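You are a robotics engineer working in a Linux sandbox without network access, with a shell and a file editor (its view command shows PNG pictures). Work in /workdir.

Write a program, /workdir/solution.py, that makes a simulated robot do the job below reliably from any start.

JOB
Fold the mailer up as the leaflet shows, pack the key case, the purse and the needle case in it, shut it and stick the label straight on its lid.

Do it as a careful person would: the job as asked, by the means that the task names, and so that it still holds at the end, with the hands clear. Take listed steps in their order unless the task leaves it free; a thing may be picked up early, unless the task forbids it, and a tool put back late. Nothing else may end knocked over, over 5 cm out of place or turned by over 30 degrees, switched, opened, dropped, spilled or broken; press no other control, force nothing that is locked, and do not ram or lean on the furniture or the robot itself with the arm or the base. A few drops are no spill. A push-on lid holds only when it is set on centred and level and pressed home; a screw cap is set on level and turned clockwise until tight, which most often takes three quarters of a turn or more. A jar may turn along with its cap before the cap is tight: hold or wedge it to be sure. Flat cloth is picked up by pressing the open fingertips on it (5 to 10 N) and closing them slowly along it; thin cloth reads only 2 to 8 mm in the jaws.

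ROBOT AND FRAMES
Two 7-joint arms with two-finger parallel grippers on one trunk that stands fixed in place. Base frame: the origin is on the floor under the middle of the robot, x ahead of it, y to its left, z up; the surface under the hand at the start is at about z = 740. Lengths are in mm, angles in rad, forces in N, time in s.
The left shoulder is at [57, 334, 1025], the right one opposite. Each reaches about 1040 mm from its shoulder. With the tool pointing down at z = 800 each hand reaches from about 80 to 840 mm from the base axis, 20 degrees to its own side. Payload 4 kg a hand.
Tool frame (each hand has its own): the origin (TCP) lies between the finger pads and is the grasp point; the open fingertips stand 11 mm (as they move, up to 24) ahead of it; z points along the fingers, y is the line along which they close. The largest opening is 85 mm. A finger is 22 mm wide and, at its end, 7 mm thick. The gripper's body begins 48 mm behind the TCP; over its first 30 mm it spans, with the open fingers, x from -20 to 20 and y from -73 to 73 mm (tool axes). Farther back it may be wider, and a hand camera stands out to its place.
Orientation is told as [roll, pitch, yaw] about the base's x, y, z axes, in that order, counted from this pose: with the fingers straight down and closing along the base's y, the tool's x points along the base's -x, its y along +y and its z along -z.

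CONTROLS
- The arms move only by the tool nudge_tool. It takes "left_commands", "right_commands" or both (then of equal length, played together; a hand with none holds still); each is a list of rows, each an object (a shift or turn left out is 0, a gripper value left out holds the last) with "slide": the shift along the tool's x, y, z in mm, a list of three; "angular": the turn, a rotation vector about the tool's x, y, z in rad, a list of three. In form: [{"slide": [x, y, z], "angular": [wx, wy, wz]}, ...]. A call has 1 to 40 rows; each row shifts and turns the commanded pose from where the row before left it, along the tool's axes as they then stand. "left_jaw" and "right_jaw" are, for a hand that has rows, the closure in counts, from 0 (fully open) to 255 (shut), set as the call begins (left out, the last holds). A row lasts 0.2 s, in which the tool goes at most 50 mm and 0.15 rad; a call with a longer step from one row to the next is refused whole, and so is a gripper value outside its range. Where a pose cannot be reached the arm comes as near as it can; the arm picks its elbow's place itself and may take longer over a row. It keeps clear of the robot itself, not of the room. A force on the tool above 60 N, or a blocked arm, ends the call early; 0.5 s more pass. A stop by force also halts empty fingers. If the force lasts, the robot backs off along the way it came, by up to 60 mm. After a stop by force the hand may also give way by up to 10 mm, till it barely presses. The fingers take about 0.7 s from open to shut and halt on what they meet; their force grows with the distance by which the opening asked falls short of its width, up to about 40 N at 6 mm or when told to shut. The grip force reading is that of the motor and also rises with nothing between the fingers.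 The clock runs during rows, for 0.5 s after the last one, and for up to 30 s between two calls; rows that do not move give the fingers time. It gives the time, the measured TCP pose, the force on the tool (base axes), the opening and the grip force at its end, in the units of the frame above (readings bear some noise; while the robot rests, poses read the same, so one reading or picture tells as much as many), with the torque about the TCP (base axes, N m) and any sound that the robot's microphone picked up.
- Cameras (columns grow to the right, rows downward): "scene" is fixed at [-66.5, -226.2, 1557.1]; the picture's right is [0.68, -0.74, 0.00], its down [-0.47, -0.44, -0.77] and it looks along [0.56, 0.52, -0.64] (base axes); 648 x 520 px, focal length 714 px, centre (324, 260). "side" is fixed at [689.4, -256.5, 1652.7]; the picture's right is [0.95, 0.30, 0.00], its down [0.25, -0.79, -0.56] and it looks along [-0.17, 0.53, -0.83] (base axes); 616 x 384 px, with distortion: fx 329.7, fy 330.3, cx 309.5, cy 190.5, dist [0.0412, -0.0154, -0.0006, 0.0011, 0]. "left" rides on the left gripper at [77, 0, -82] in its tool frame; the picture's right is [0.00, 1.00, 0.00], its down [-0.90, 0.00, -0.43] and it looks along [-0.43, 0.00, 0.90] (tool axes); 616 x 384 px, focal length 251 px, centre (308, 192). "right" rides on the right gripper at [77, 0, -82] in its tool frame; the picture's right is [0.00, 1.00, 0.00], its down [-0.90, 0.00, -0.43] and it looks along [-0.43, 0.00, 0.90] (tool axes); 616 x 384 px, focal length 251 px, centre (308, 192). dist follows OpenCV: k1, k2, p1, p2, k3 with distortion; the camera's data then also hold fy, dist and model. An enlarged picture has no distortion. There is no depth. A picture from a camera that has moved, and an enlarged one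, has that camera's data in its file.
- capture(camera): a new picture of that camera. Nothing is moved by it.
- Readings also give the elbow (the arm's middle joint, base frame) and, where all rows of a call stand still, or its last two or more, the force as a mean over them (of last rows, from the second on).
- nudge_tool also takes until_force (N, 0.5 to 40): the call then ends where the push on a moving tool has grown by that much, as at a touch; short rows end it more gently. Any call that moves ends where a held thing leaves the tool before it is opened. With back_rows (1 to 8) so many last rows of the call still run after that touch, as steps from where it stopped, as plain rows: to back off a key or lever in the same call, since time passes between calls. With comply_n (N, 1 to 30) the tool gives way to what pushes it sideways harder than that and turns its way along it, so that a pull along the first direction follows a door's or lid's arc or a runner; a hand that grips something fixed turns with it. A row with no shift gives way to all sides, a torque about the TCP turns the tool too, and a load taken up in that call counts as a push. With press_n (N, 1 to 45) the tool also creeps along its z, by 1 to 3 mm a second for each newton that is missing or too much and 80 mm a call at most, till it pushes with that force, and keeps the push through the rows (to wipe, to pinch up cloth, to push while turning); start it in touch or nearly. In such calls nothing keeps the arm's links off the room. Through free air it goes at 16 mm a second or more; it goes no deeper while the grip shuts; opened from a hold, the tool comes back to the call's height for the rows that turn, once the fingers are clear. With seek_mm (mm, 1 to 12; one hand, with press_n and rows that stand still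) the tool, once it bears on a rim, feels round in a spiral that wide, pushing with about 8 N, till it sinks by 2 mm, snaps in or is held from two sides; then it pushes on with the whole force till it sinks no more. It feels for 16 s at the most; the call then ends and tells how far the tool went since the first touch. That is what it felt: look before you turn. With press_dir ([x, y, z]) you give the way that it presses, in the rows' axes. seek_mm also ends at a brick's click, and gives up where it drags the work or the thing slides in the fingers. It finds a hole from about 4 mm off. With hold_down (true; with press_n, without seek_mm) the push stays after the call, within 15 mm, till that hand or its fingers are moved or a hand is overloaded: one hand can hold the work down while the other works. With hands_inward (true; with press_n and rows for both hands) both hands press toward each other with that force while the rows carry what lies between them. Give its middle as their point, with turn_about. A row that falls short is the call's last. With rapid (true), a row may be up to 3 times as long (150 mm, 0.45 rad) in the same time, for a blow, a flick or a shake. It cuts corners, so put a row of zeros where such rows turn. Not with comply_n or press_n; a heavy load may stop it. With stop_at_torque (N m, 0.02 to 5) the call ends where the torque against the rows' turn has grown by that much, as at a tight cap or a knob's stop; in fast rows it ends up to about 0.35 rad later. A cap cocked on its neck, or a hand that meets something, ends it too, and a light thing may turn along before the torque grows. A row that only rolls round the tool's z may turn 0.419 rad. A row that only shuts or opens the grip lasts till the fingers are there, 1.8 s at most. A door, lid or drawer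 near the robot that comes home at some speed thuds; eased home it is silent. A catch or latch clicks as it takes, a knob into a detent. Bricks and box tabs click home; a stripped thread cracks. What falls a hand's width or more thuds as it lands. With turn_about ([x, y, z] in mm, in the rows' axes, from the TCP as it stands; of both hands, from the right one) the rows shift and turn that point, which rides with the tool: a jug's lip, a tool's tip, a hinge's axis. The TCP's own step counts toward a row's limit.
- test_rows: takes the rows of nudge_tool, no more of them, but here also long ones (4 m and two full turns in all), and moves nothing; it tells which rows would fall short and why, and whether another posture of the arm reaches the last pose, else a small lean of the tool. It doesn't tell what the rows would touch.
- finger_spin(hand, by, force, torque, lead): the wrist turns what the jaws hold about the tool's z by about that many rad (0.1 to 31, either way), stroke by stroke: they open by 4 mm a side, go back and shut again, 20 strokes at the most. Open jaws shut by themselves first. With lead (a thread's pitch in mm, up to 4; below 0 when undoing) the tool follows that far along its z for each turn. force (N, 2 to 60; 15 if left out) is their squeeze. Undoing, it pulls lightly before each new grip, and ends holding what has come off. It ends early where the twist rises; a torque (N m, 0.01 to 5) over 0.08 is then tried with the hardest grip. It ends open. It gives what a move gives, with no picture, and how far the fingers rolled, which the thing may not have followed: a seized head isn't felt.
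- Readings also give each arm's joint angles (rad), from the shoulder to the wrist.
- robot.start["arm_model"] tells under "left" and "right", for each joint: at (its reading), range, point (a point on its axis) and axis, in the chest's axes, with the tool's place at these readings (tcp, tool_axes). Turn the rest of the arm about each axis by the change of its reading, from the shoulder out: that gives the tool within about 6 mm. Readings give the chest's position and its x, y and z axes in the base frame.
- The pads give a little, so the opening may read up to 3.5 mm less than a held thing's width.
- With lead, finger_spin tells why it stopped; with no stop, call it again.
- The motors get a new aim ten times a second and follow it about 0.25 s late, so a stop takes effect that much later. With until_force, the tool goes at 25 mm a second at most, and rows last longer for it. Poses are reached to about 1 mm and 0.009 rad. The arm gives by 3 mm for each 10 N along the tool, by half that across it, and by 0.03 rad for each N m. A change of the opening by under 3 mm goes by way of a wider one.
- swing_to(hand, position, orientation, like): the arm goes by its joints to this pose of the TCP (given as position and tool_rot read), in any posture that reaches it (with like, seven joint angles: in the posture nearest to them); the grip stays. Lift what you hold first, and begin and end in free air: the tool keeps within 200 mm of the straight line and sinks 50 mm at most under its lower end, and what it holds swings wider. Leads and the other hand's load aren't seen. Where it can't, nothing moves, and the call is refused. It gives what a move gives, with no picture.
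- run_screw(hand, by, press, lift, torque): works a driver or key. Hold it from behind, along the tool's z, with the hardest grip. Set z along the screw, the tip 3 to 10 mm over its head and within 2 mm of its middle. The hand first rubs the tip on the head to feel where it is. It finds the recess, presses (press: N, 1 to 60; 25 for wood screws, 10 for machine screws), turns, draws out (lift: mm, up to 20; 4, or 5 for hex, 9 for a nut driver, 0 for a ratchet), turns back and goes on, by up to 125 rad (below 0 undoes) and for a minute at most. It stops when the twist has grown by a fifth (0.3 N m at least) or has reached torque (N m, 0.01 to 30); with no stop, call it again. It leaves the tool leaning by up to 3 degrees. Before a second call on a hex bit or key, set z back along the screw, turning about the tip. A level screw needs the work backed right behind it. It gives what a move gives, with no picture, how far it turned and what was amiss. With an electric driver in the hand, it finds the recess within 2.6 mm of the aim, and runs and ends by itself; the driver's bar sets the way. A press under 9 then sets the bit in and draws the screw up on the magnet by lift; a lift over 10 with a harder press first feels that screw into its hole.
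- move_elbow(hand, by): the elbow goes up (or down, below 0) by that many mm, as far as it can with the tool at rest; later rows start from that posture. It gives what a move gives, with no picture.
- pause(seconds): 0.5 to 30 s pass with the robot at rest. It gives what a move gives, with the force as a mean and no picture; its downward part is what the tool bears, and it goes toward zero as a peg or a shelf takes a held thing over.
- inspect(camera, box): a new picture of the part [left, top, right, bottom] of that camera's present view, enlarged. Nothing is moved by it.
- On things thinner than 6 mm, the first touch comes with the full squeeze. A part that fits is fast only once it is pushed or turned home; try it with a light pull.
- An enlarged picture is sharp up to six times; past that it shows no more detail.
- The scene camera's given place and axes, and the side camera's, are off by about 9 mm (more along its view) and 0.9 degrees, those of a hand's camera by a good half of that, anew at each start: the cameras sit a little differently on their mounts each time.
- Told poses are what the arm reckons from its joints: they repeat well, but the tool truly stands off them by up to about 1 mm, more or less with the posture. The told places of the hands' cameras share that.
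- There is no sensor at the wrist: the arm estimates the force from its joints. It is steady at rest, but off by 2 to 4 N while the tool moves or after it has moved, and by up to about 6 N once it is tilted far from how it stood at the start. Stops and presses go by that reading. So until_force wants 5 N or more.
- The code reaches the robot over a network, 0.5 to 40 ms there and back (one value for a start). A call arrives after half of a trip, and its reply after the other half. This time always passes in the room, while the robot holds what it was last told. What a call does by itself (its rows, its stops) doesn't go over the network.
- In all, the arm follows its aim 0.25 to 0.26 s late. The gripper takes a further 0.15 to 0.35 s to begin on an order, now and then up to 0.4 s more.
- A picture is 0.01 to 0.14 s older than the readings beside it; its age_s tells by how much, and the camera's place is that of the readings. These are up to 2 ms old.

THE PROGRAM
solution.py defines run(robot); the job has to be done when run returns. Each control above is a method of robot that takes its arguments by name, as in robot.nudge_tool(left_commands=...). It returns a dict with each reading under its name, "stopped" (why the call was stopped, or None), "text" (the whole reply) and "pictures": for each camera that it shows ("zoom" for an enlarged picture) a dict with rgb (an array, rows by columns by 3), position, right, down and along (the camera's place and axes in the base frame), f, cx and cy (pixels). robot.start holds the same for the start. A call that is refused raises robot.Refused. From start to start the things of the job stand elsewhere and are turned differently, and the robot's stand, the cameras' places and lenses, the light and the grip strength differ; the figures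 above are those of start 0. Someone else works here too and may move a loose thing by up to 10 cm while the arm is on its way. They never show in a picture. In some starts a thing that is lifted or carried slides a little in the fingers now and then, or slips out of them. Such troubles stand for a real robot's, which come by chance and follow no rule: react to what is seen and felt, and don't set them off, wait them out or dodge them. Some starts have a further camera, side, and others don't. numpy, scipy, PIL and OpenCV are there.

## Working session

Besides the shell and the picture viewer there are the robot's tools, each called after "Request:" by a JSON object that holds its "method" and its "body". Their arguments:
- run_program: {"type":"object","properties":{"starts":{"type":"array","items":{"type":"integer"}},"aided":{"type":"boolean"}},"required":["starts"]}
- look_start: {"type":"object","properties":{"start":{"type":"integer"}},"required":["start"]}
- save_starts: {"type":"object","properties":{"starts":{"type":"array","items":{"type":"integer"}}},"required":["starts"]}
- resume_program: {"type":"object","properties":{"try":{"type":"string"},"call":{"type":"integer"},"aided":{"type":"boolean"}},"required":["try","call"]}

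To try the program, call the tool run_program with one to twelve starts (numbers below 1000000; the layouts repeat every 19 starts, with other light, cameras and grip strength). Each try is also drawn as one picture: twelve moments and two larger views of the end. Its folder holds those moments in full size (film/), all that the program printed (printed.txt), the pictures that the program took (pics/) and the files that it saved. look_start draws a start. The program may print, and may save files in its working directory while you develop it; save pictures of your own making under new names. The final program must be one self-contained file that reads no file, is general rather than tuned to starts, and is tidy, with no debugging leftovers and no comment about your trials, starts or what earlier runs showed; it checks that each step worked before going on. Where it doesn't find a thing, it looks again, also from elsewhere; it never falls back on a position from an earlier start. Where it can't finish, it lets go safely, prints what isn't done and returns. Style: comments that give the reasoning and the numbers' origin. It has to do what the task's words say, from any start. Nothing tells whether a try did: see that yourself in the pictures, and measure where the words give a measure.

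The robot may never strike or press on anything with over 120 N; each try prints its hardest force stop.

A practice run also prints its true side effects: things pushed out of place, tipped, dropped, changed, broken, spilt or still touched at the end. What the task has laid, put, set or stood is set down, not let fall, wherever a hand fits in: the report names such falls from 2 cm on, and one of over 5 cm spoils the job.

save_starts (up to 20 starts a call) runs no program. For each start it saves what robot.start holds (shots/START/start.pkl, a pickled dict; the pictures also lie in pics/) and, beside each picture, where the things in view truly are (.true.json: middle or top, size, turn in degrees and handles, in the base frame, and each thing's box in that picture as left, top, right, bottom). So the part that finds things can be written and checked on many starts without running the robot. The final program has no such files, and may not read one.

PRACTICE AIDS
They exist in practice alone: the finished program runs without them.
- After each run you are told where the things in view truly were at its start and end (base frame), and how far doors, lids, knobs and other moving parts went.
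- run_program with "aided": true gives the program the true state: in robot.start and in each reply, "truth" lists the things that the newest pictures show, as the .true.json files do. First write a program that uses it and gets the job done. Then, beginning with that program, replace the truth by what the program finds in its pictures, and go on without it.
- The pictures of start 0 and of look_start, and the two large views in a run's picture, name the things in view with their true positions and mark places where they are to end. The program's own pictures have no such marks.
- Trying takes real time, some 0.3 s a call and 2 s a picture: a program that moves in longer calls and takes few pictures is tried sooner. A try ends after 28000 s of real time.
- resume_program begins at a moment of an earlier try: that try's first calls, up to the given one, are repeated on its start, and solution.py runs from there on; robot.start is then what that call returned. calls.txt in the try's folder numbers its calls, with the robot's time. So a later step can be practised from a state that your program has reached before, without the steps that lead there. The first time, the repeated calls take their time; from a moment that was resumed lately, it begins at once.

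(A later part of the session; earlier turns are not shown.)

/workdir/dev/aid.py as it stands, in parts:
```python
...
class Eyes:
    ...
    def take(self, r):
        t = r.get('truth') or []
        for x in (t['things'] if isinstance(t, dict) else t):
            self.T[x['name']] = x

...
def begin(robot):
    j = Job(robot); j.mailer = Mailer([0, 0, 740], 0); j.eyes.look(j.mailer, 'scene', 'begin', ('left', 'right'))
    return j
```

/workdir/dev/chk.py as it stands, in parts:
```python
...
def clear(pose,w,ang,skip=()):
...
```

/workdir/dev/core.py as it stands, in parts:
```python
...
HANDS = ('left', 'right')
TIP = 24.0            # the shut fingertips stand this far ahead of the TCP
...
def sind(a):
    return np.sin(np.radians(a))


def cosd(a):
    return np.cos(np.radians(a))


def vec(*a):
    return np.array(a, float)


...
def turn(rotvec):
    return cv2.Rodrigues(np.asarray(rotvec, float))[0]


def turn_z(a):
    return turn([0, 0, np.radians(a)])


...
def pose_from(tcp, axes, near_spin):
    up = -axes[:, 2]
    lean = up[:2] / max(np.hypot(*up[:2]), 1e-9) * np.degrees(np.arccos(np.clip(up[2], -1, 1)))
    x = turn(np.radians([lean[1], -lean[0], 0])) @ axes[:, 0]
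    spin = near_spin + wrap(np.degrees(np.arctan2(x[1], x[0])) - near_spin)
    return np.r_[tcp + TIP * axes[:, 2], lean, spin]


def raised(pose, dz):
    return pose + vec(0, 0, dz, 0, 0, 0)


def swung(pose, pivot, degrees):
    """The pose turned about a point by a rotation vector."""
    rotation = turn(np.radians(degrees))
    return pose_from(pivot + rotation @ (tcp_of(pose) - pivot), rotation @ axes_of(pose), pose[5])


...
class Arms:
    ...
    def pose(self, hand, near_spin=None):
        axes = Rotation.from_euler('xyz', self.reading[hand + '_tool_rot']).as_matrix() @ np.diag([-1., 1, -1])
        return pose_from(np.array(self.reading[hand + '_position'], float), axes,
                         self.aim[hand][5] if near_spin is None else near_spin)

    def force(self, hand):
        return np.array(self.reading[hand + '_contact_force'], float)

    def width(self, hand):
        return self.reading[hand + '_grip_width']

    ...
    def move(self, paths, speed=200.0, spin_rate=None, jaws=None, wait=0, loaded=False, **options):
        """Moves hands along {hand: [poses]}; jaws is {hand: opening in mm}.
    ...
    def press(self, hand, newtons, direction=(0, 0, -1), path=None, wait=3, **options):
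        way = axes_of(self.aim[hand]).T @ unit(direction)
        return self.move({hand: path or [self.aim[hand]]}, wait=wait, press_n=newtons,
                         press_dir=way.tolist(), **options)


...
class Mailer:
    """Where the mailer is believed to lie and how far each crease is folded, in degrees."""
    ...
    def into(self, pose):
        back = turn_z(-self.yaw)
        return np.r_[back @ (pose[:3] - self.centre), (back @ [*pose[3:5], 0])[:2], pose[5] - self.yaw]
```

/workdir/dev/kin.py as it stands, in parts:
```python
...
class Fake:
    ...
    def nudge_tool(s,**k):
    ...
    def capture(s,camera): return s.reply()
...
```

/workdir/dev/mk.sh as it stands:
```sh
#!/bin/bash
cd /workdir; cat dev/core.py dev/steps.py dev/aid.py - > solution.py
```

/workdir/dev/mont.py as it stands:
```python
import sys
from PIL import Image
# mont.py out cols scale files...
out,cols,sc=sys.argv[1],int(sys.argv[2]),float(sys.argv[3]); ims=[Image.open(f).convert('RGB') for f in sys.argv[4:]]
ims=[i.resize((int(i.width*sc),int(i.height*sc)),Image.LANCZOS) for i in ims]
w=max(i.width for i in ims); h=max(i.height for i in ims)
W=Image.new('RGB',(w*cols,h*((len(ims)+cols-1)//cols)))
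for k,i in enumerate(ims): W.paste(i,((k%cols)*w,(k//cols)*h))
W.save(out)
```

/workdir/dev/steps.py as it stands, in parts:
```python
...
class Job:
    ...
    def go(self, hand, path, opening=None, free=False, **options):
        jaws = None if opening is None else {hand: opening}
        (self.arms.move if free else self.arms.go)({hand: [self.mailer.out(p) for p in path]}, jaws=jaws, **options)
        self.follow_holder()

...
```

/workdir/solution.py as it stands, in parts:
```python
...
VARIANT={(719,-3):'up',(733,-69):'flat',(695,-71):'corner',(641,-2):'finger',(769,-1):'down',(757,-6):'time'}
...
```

View /workdir/tmp/m.png

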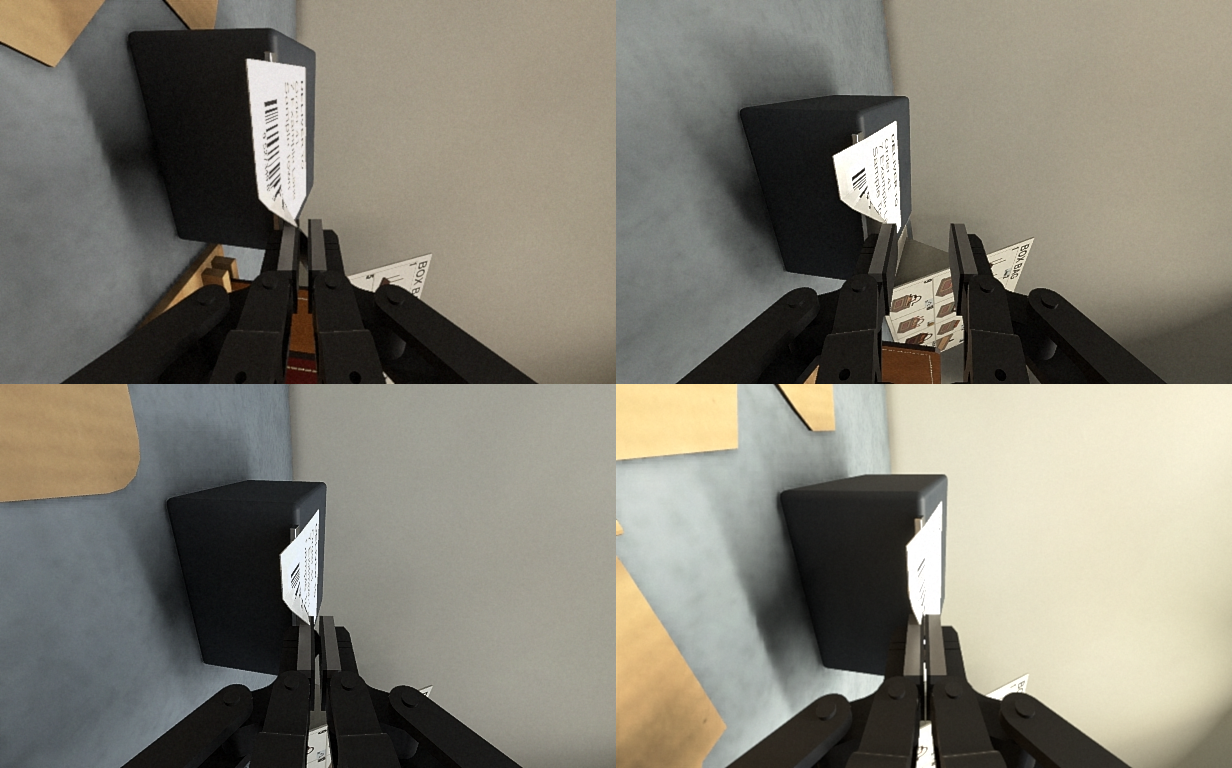

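```bash
cd /workdir
cat > tmp/lab2.py <<'EOF'
def label_grip(centre, yaw, pitch, askew, depth=11, rise=3):
    frame = turn_z(yaw) @ turn([np.radians(-pitch), 0, 0]) @ turn_z(-askew)
    axes = frame @ np.array([[-1., 0, 0], [0, 0, 1], [0, 1, 0]]).T
    tip = np.asarray(centre) + turn_z(yaw) @ vec(0, -46 + depth, rise)
    return pose_from(tip - TIP * axes[:, 2], axes, 90)

def run(robot):
    j=begin(robot); m=j.mailer; arms=j.arms; E=j.eyes
    arms.aim={h:arms.pose(h,90) for h in HANDS}
    t=E.T['label']; c=np.array(t['centre']); yaw=t['yaw']; F=Mailer(c,yaw)
    pitch,r=VARIANT[min(VARIANT,key=lambda k:abs(k[0]-c[0])+abs(k[1]-c[1]))]; print('variant',pitch,r)
    def at(pitch,out=0,u=0):
        p=label_grip(c,yaw,pitch,0); p[:3]=c+turn_z(yaw)@vec(u,-15.3-(r+out)*cosd(pitch),1+(r+out)*sind(pitch)); return p
    def look(tag):
        q=robot.capture(camera='right'); E.take(q); Image.fromarray(q['pictures']['right']['rgb']).save('w%02d_%s.png'%(E.n,tag)); E.n+=1
        t=E.T['label']; f=turn_z(-yaw)@(arms.force('right')-idle); lc=F.into(np.r_[t['centre'],0,0,0])[:3].round()
        print(tag,F.into(arms.pose('right'))[:3],'w',arms.width('right'),'F',f.round(),lc,t['tilt'],t['foot_top_z'][0],*arms.heard); arms.heard.clear()
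        return np.linalg.norm(f)
    hold=F.out(vec(-54,15,2,-40,0,180))
    arms.go({'left':[np.r_[arms.aim['left'][:5],hold[5]]]})
    arms.go({'left':[raised(hold,100),raised(hold,5)]},jaws={'left':0})
    arms.press('left',45,hold_down=True)
    g=at(3)
    arms.go({'right':[np.r_[arms.aim['right'][:5],g[5]]]})
    arms.go({'right':[raised(at(3,50),60),at(3,35)]},jaws={'right':24})
    arms.go({'right':[g]},speed=30); idle=arms.force('right')
    arms.go({'right':[g]},jaws={'right':0},wait=5); look('pinched')
    arms.move({'right':[at(p) for p in np.linspace(3,pitch,8)]},speed=20,spin_rate=20,loaded=True); look('turned')
    for out in (5,10,15,19,23,27,35):
        arms.move({'right':[at(pitch,out)]},speed=15,loaded=True,wait=3); look('o%d'%(out))
EOF
(echo "VARIANT={(602,-50):(65,12),(575,5):(3,11)}"; cat tmp/lab2.py) | dev/mk.sh
```

```text
(no output)
```

Request:
{"method": "run_program", "body": {"starts": [14,3], "aided": true}}

```text
start 14: the program ran to its end; ended at 39 s after 27 calls; force stops 0; side effects: or label feed is still touched; picture: runs/056_start14/film.png
truly, at the start (base frame, mm): mailer middle [477.0, 252.0, 741.0], turned -118.0 degrees; key case middle [366.0, 452.0, 748.0], turned 36.0 degrees; mailer inside top [481.0, 250.0, 743.0], turned -118.0 degrees; purse middle [617.0, 588.0, 749.0], turned -35.0 degrees; needle case middle [513.0, 540.0, 748.0], turned -33.0 degrees; label middle [602.0, -50.0, 815.0], turned -90.0 degrees; mailer right inner wall middle [380.0, 68.0, 741.0], turned to 0.0 degrees (shut 90.0, open 0.0); mailer right wall top middle [398.0, 101.0, 741.0], turned to 0.0 degrees (shut 90.0, open 0.0); mailer right outer wall middle [415.0, 134.0, 741.0], turned to 0.0 degrees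 (shut 90.0, open 0.0); mailer right front ear middle [336.0, 188.0, 741.0], turned to -0.0 degrees (shut 90.0, open 0.0); mailer right back ear middle [504.0, 100.0, 741.0], turned to 0.0 degrees (shut 90.0, open 0.0); mailer right lid wing middle [594.0, 64.0, 741.0], turned to 0.0 degrees (shut 90.0, open 0.0); mailer front wall middle [392.0, 297.0, 741.0], turned to 0.0 degrees (shut 90.0, open 0.0); mailer back wall middle [562.0, 208.0, 741.0], turned to -0.0 degrees (shut 90.0, open 0.0); mailer left front ear middle [450.0, 405.0, 741.0], turned to -0.0 degrees (shut 90.0, open 0.0); mailer left inner wall middle [574.0, 437.0, 741.0], turned to 0.0 degrees (shut 90.0, open 0.0)
truly, at the end (base frame, mm): mailer middle [477.0, 252.0, 741.0], turned -118.0 degrees; key case middle [366.0, 452.0, 748.0], turned 36.0 degrees; mailer inside top [481.0, 250.0, 743.0], turned -118.0 degrees; purse middle [617.0, 588.0, 749.0], turned -35.0 degrees; needle case middle [513.0, 540.0, 748.0], turned -33.0 degrees; label middle [600.0, -52.0, 828.0], turned -91.0 degrees; label feeder middle [637.0, -53.0, 777.0], turned -91.0 degrees; mailer right lid wing middle [594.0, 64.0, 741.0], turned to 0.0 degrees (shut 90.0, open 0.0); leather gusset middle [593.0, -203.0, 805.0], turned -90.0 degrees; mailer right back ear middle [504.0, 100.0, 741.0], turned to 0.0 degrees (shut 90.0, open 0.0); mailer lid middle [646.0, 164.0, 741.0], turned to -0.0 degrees (shut 90.0, open 0.0); mailer tuck flap middle [726.0, 122.0, 741.0], turned to -0.0 degrees (shut 90.0, open 0.0); pocket wall middle [534.0, -255.0, 805.0], turned -90.0 degrees; mailer back wall middle [562.0, 208.0, 741.0], turned to -0.0 degrees (shut 90.0, open 0.0); plain wall middle [645.0, -255.0, 805.0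], turned -90.0 degrees; wall stand middle [590.0, -255.0, 754.0], turned -90.0 degrees
truly, parts that move: mailer right inner wall turns from 90 (shut) to 0 (open) degrees: 0 at the start, 0 to 0 on the way, 0 at the end; mailer right wall top turns from 90 (shut) to 0 (open) degrees: 0 at the start, 0 to 0 on the way, 0 at the end; mailer right outer wall turns from 90 (shut) to 0 (open) degrees: 0 at the start, 0 to 0 on the way, 0 at the end; mailer right front ear turns from 90 (shut) to 0 (open) degrees: -0 at the start, -0 to -0 on the way, -0 at the end; mailer right back ear turns from 90 (shut) to 0 (open) degrees: 0 at the start, 0 to 0 on the way, 0 at the end; mailer right lid wing turns from 90 (shut) to 0 (open) degrees: 0 at the start, 0 to 0 on the way, 0 at the end; mailer front wall turns from 90 (shut) to 0 (open) degrees: 0 at the start, 0 to 0 on the way, 0 at the end; mailer back wall turns from 90 (shut) to 0 (open) degrees: -0 at the start, -0 to -0 on the way, -0 at the end
begin       t0 c[477 252] y-118 p [-315 -194  220] F [0 0 0] 
variant 65 12
pinched [ -0.3 -28.1   2. ] w 0.4 F [0. 1. 4.] [ 1. -0.  1.] 0 814.0
turned [ -0.7 -21.   13.5] w 0.4 F [ 1. -3.  3.] [ 1. -0. 14.] 0 814.0
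o5 [ -0.5 -21.   13.5] w 0.4 F [-3.  3. -5.] [ 1.  1. 14.] 0 814.0
o10 [ -0.5 -21.1  13.5] w 0.4 F [ -4.   8. -13.] [ 1.  1. 14.] 0 814.0
o15 [ -0.5 -21.3  13.5] w 0.4 F [ -7.  16. -23.] [ 1.  1. 14.] 0 814.0
o19 [ -0.4 -21.9  14.6] w 0.4 F [ -8.  17. -27.] [ 1. -0. 14.] 0 814.0
o23 [  0.3 -23.4  17.5] w 0.4 F [ -7.  19. -29.] [ 1. -0. 14.] 0 814.0
o27 [  0.9 -25.5  20.6] w 0.4 F [ -6.  20. -29.] [ 1. -0. 14.] 0 814.0
o35 [  2.3 -30.4  25.1] w 0.7 F [ -4.  17. -29.] [ 2. -2. 13.] 0 814.0

start 3: the program ran to its end; ended at 37 s after 27 calls; force stops 0; side effects: or label feed is still touched; or label is still touched; picture: runs/056_start3/film.png
truly, at the start (base frame, mm): mailer middle [409.0, 266.0, 741.0], turned -97.0 degrees; key case middle [376.0, 573.0, 748.0], turned 154.0 degrees; mailer inside top [412.0, 265.0, 743.0], turned -97.0 degrees; purse middle [564.0, 605.0, 749.0], turned 5.0 degrees; needle case middle [296.0, 469.0, 748.0], turned 178.0 degrees; label middle [575.0, 5.0, 815.0], turned -78.0 degrees; mailer right inner wall middle [383.0, 59.0, 741.0], turned to 0.0 degrees (shut 90.0, open 0.0); mailer right wall top middle [388.0, 96.0, 741.0], turned to 0.0 degrees (shut 90.0, open 0.0); mailer right outer wall middle [392.0, 134.0, 741.0], turned to 0.0 degrees (shut 90.0, open 0.0); mailer right front ear middle [300.0, 156.0, 741.0], turned to -0.0 degrees (shut 90.0, open 0.0); mailer right back ear middle [487.0, 133.0, 741.0], turned to 0.0 degrees (shut 90.0, open 0.0); mailer left inner wall middle [434.0, 472.0, 741.0], turned to 0.0 degrees (shut 90.0, open 0.0); leather gusset middle [493.0, -153.0, 805.0], turned -90.0 degrees; mailer front wall middle [314.0, 278.0, 741.0], turned to 0.0 degrees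 (shut 90.0, open 0.0); mailer left wall top middle [429.0, 435.0, 741.0], turned to 0.0 degrees (shut 90.0, open 0.0); label feeder middle [611.0, 12.0, 777.0], turned -78.0 degrees
truly, at the end (base frame, mm): mailer middle [409.0, 266.0, 741.0], turned -97.0 degrees; key case middle [376.0, 573.0, 748.0], turned 154.0 degrees; mailer inside top [412.0, 265.0, 743.0], turned -97.0 degrees; purse middle [564.0, 605.0, 749.0], turned 5.0 degrees; needle case middle [296.0, 469.0, 748.0], turned 178.0 degrees; label middle [558.0, -6.0, 816.0], turned -90.0 degrees; label feeder middle [595.0, -6.0, 777.0], turned -90.0 degrees; mailer right lid wing middle [584.0, 130.0, 741.0], turned to 0.0 degrees (shut 90.0, open 0.0); mailer right back ear middle [487.0, 133.0, 741.0], turned to 0.0 degrees (shut 90.0, open 0.0); leather gusset middle [493.0, -153.0, 805.0], turned -90.0 degrees; mailer right inner wall middle [383.0, 59.0, 741.0], turned to 0.0 degrees (shut 90.0, open 0.0); mailer right wall top middle [388.0, 96.0, 741.0], turned to 0.0 degrees (shut 90.0, open 0.0); mailer lid middle [598.0, 243.0, 741.0], turned to -0.0 degrees (shut 90.0, open 0.0); mailer right outer wall middle [392.0, 134.0, 741.0], turned to 0.0 degrees (shut 90.0, open 0.0); plain wall middle [545.0, -205.0, 805.0], turned -90.0 degrees; wall stand middle [490.0, -205.0, 754.0], turned -90.0 degrees
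truly, parts that move: mailer right inner wall turns from 90 (shut) to 0 (open) degrees: 0 at the start, 0 to 0 on the way, 0 at the end; mailer right wall top turns from 90 (shut) to 0 (open) degrees: 0 at the start, 0 to 0 on the way, 0 at the end; mailer right outer wall turns from 90 (shut) to 0 (open) degrees: 0 at the start, 0 to 0 on the way, 0 at the end; mailer right front ear turns from 90 (shut) to 0 (open) degrees: -0 at the start, -0 to -0 on the way, -0 at the end; mailer right back ear turns from 90 (shut) to 0 (open) degrees: 0 at the start, 0 to 0 on the way, 0 at the end; mailer left inner wall turns from 90 (shut) to 0 (open) degrees: 0 at the start, 0 to 0 on the way, 0 at the end; mailer front wall turns from 90 (shut) to 0 (open) degrees: 0 at the start, 0 to 0 on the way, 0 at the end; mailer left wall top turns from 90 (shut) to 0 (open) degrees: 0 at the start, 0 to 0 on the way, 0 at the end
begin       t0 c[409 266] y-97 p [-351  -29  254] F [0 0 0] 
variant 3 11
pinched [ -0.4 -26.7   0.5] w 0.4 F [-2. -0.  1.] [0. 0. 1.] 0 814.0
turned [ -0.4 -26.6   0.6] w 0.4 F [-1.  0. -0.] [0. 0. 1.] 0 814.0
o5 [ -0.3 -26.6   0.7] w 0.4 F [-3. 10. -2.] [0. 0. 1.] 0 814.0
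o10 [ -0.1 -26.7   0.7] w 0.4 F [-5. 20. -5.] [0. 0. 1.] 0 814.0
o15 [  0.  -28.2   0.8] w 0.4 F [-7. 29. -8.] [ 1. -1.  1.] 0 814.0
o19 [ -0.2 -32.6   0.9] w 0.4 F [-7. 29. -6.] [ 2. -6.  1.] 0 814.0
o23 [  0.1 -36.4   0.7] w 0.4 F [-6. 29. -6.] [ 3. -8.  1.] 0 814.0
o27 [  0.6 -40.5   1. ] w 0.4 F [-7. 29. -7.] [  5. -12.   1.] 0 814.0
o35 [  1.1 -48.5   1.3] w 0.8 F [-6. 30. -8.] [  7. -19.   1.] 0 814.0
```

```bash
cd /workdir; python - <<'EOF'
from PIL import Image
import numpy as np, cv2
fs=['runs/055_start9/w01_pinched.png','runs/055_start11/w01_f10.png','runs/052_start12/w01_near_right.png','runs/052_start12/w01_near_z.png','runs/002_start2/feeder.png','runs/052_start12/w01_near_left.png']
out=[]
for f in fs:
    a=np.array(Image.open(f).convert('RGB')).astype(float)/255
    a=(a**0.45*255).astype(np.uint8)
    out.append(cv2.resize(a,(616,420)))
Image.fromarray(np.vstack([np.hstack(out[:2]),np.hstack(out[2:4]),np.hstack(out[4:])])).save('tmp/m.png')
EOF
```

```text
(no output)
```

View /workdir/tmp/m.png

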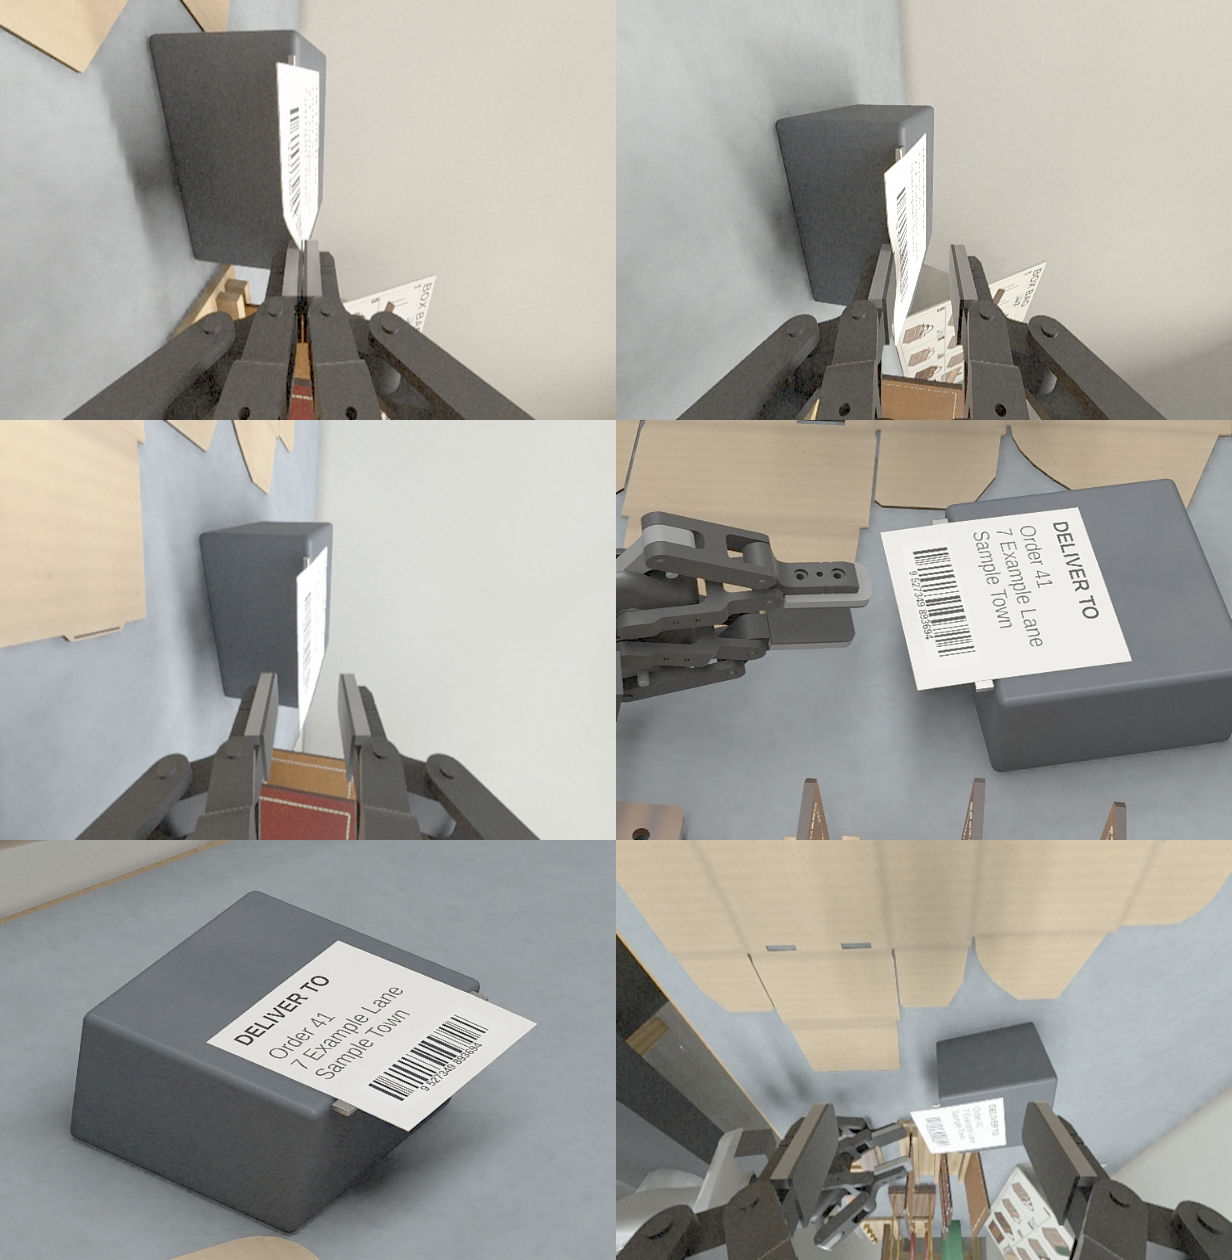

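```bash
cd /workdir; python dev/mont.py tmp/m2.png 2 1 runs/002_start2/leaf_a.png runs/002_start2/leaf_b.png runs/002_start2/leaf_c.png runs/002_start2/leaf_d.png
```

```text
(no output)
```

View /workdir/tmp/m2.png

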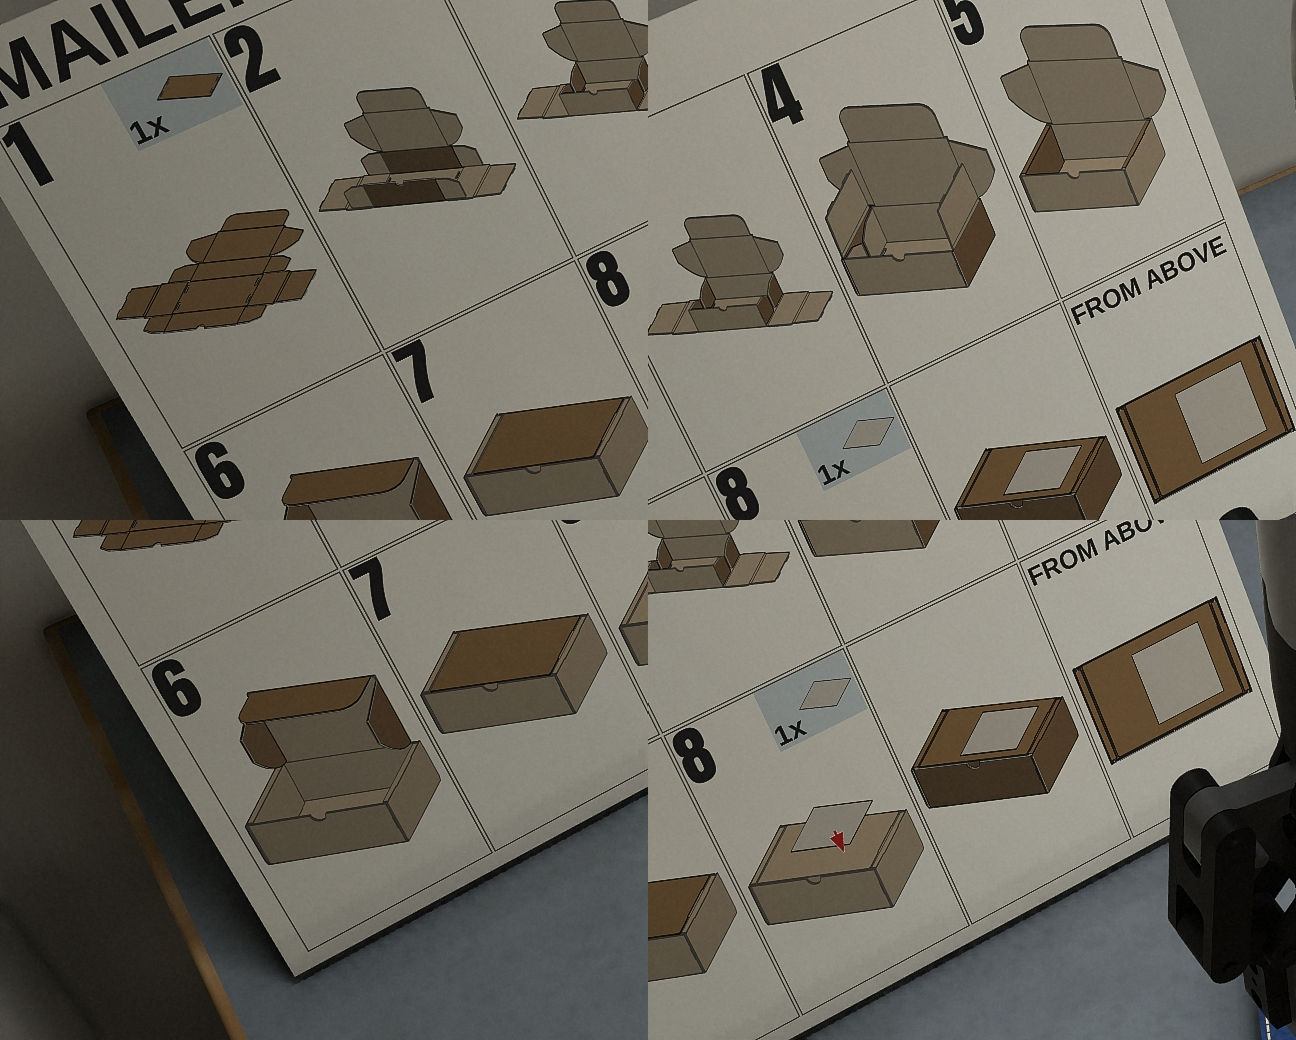

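```bash
cd /workdir; cat > tmp/lab3.py <<'EOF'
def label_grip(centre, yaw, pitch, askew, depth=11, rise=3):
    frame = turn_z(yaw) @ turn([np.radians(-pitch), 0, 0]) @ turn_z(-askew)
    axes = frame @ np.array([[-1., 0, 0], [0, 0, 1], [0, 1, 0]]).T
    tip = np.asarray(centre) + turn_z(yaw) @ vec(0, -46 + depth, rise)
    return pose_from(tip - TIP * axes[:, 2], axes, 90)

def run(robot):
    j=begin(robot); m=j.mailer; arms=j.arms; E=j.eyes
    arms.aim={h:arms.pose(h,90) for h in HANDS}
    t=E.T['label']; c=np.array(t['centre']); yaw=t['yaw']; F=Mailer(c,yaw)
    V=VARIANT[min(VARIANT,key=lambda k:abs(k[0]-c[0])+abs(k[1]-c[1]))]; print('variant',V)
    H='left' if V=='back' else 'right'
    def at(pitch,v,z,u=0,ask=0):
        p=label_grip(c,yaw,pitch,ask); p[:3]=c+turn_z(yaw)@vec(u,v,z); return p
    idle=np.zeros(3)
    def look(tag):
        r=robot.capture(camera=H); E.take(r); Image.fromarray(r['pictures'][H]['rgb']).save('w%02d_%s.png'%(E.n,tag)); E.n+=1
        t=E.T['label']; f=turn_z(-yaw)@(arms.force(H)-idle); lc=F.into(np.r_[t['centre'],0,0,0])[:3].round()
        print(tag,F.into(arms.pose(H))[:3],'w',arms.width(H),'F',f.round(),lc,t['tilt'],t['foot_top_z'],*arms.heard); arms.heard.clear()
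        return np.linalg.norm(f)
    def mv(p,**k): return arms.move({H:[p]},speed=k.pop('speed',15),loaded=True,wait=k.pop('wait',3),**k)
    def ramp(tag,f,steps,limit=14,**k):
        for s in steps:
            mv(f(s),**k)
            if look('%s%d'%(tag,s))>limit: mv(f(0)); return False
        return True
    if V=='back':
        ax=turn_z(yaw)@np.array([[0,-1.,0],[0,0,-1],[1,0,0]]).T
        g=pose_from(c+turn_z(yaw)@vec(-24-TIP,-37,0.7),ax,180)
        off=lambda d,z: g+np.r_[turn_z(yaw)@vec(-d,0,z),0,0,0]
        arms.go({H:[np.r_[arms.aim[H][:5],g[5]]]})
        arms.go({H:[off(90,70),off(50,2)]},jaws={H:22})
        arms.go({H:[g]},speed=40,wait=2); idle=arms.force(H)
        mv(g,jaws={H:0},wait=5); look('pinched')
        piv=c+turn_z(yaw)@vec(0,-15.3,0.7)
        def rolled(a,out=0):
            p=swung(g,piv,turn_z(yaw)@vec(-a,0,0)); p[:3]+=turn_z(yaw)@vec(0,-cosd(a),sind(a))*out; return p
        a0=0
        for a in (60,90,115,135):
            arms.move({H:[rolled(b) for b in np.linspace(a0,a,5)]},speed=20,spin_rate=25,loaded=True); a0=a; look('a%d'%a)
            if ramp('o',lambda s:rolled(a,s),(4,8,13,25),11): return
        return
    pitch,z0,u={'two':(10,4,15),'bond':(3,1.5,0),'twist':(3,1.5,0),'late':(10,4,0),'push':(3,1.5,0)}[V]
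    arms.go({H:[np.r_[arms.aim[H][:5],at(pitch,-34,z0)[5]]]})
    arms.go({H:[at(pitch,-90,90,u),at(pitch,-65,z0+3,u)]},jaws={H:26})
    arms.go({H:[at(pitch,-30,z0,u)]},speed=40,wait=2); idle=arms.force(H)
    mv(at(pitch,-30,z0,u),jaws={H:0},wait=5); look('pinched')
    if V in('two','late'):
        arms.move({H:[at(p,-15.3-15*cosd(p),1+15*sind(p),u) for p in (20,30,40)]},speed=20,spin_rate=20,loaded=True); look('turned')
        ramp('u',lambda s:at(40,-27-s*.6,11+s,u),(3,7,12,20,35))
    if V=='bond':
        mv(at(pitch,-30,z0),jaws={H:14},wait=5); look('opened')
        ramp('dn',lambda s:at(pitch,-30,z0-s),(2,))
        ramp('o',lambda s:at(pitch,-30-s,z0),(4,10,25))
        mv(at(pitch,-34,z0)); mv(at(pitch,-34,z0),jaws={H:0},wait=5); look('again')
        ramp('d',lambda s:at(pitch,-34+s/3,z0-s),(3,7,12),25)
        mv(at(pitch,-34,z0))
        ramp('in',lambda s:at(pitch,-34+s,z0),(3,7,12))
    if V=='twist':
        ramp('r',lambda s:swung(at(pitch,-30,z0),c,turn_z(yaw)@vec(0,s,0)),(5,12,20),25)
        mv(at(pitch,-30,z0))
        ramp('t',lambda s:at(pitch,-30,z0,0,s),(4,9,15))
        mv(at(pitch,-30,z0))
        print(robot.nudge_tool(right_commands=[{'slide':[0,25,-60]},{'slide':[0,0,0]}],rapid=True)['stopped']); look('jerk')
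EOF
(echo "VARIANT={(602,-50):'back',(719,-3):'two',(733,-69):'bond',(695,-71):'twist',(651,0):'late'}"; cat tmp/lab3.py) | dev/mk.sh
```

```text
(no output)
```

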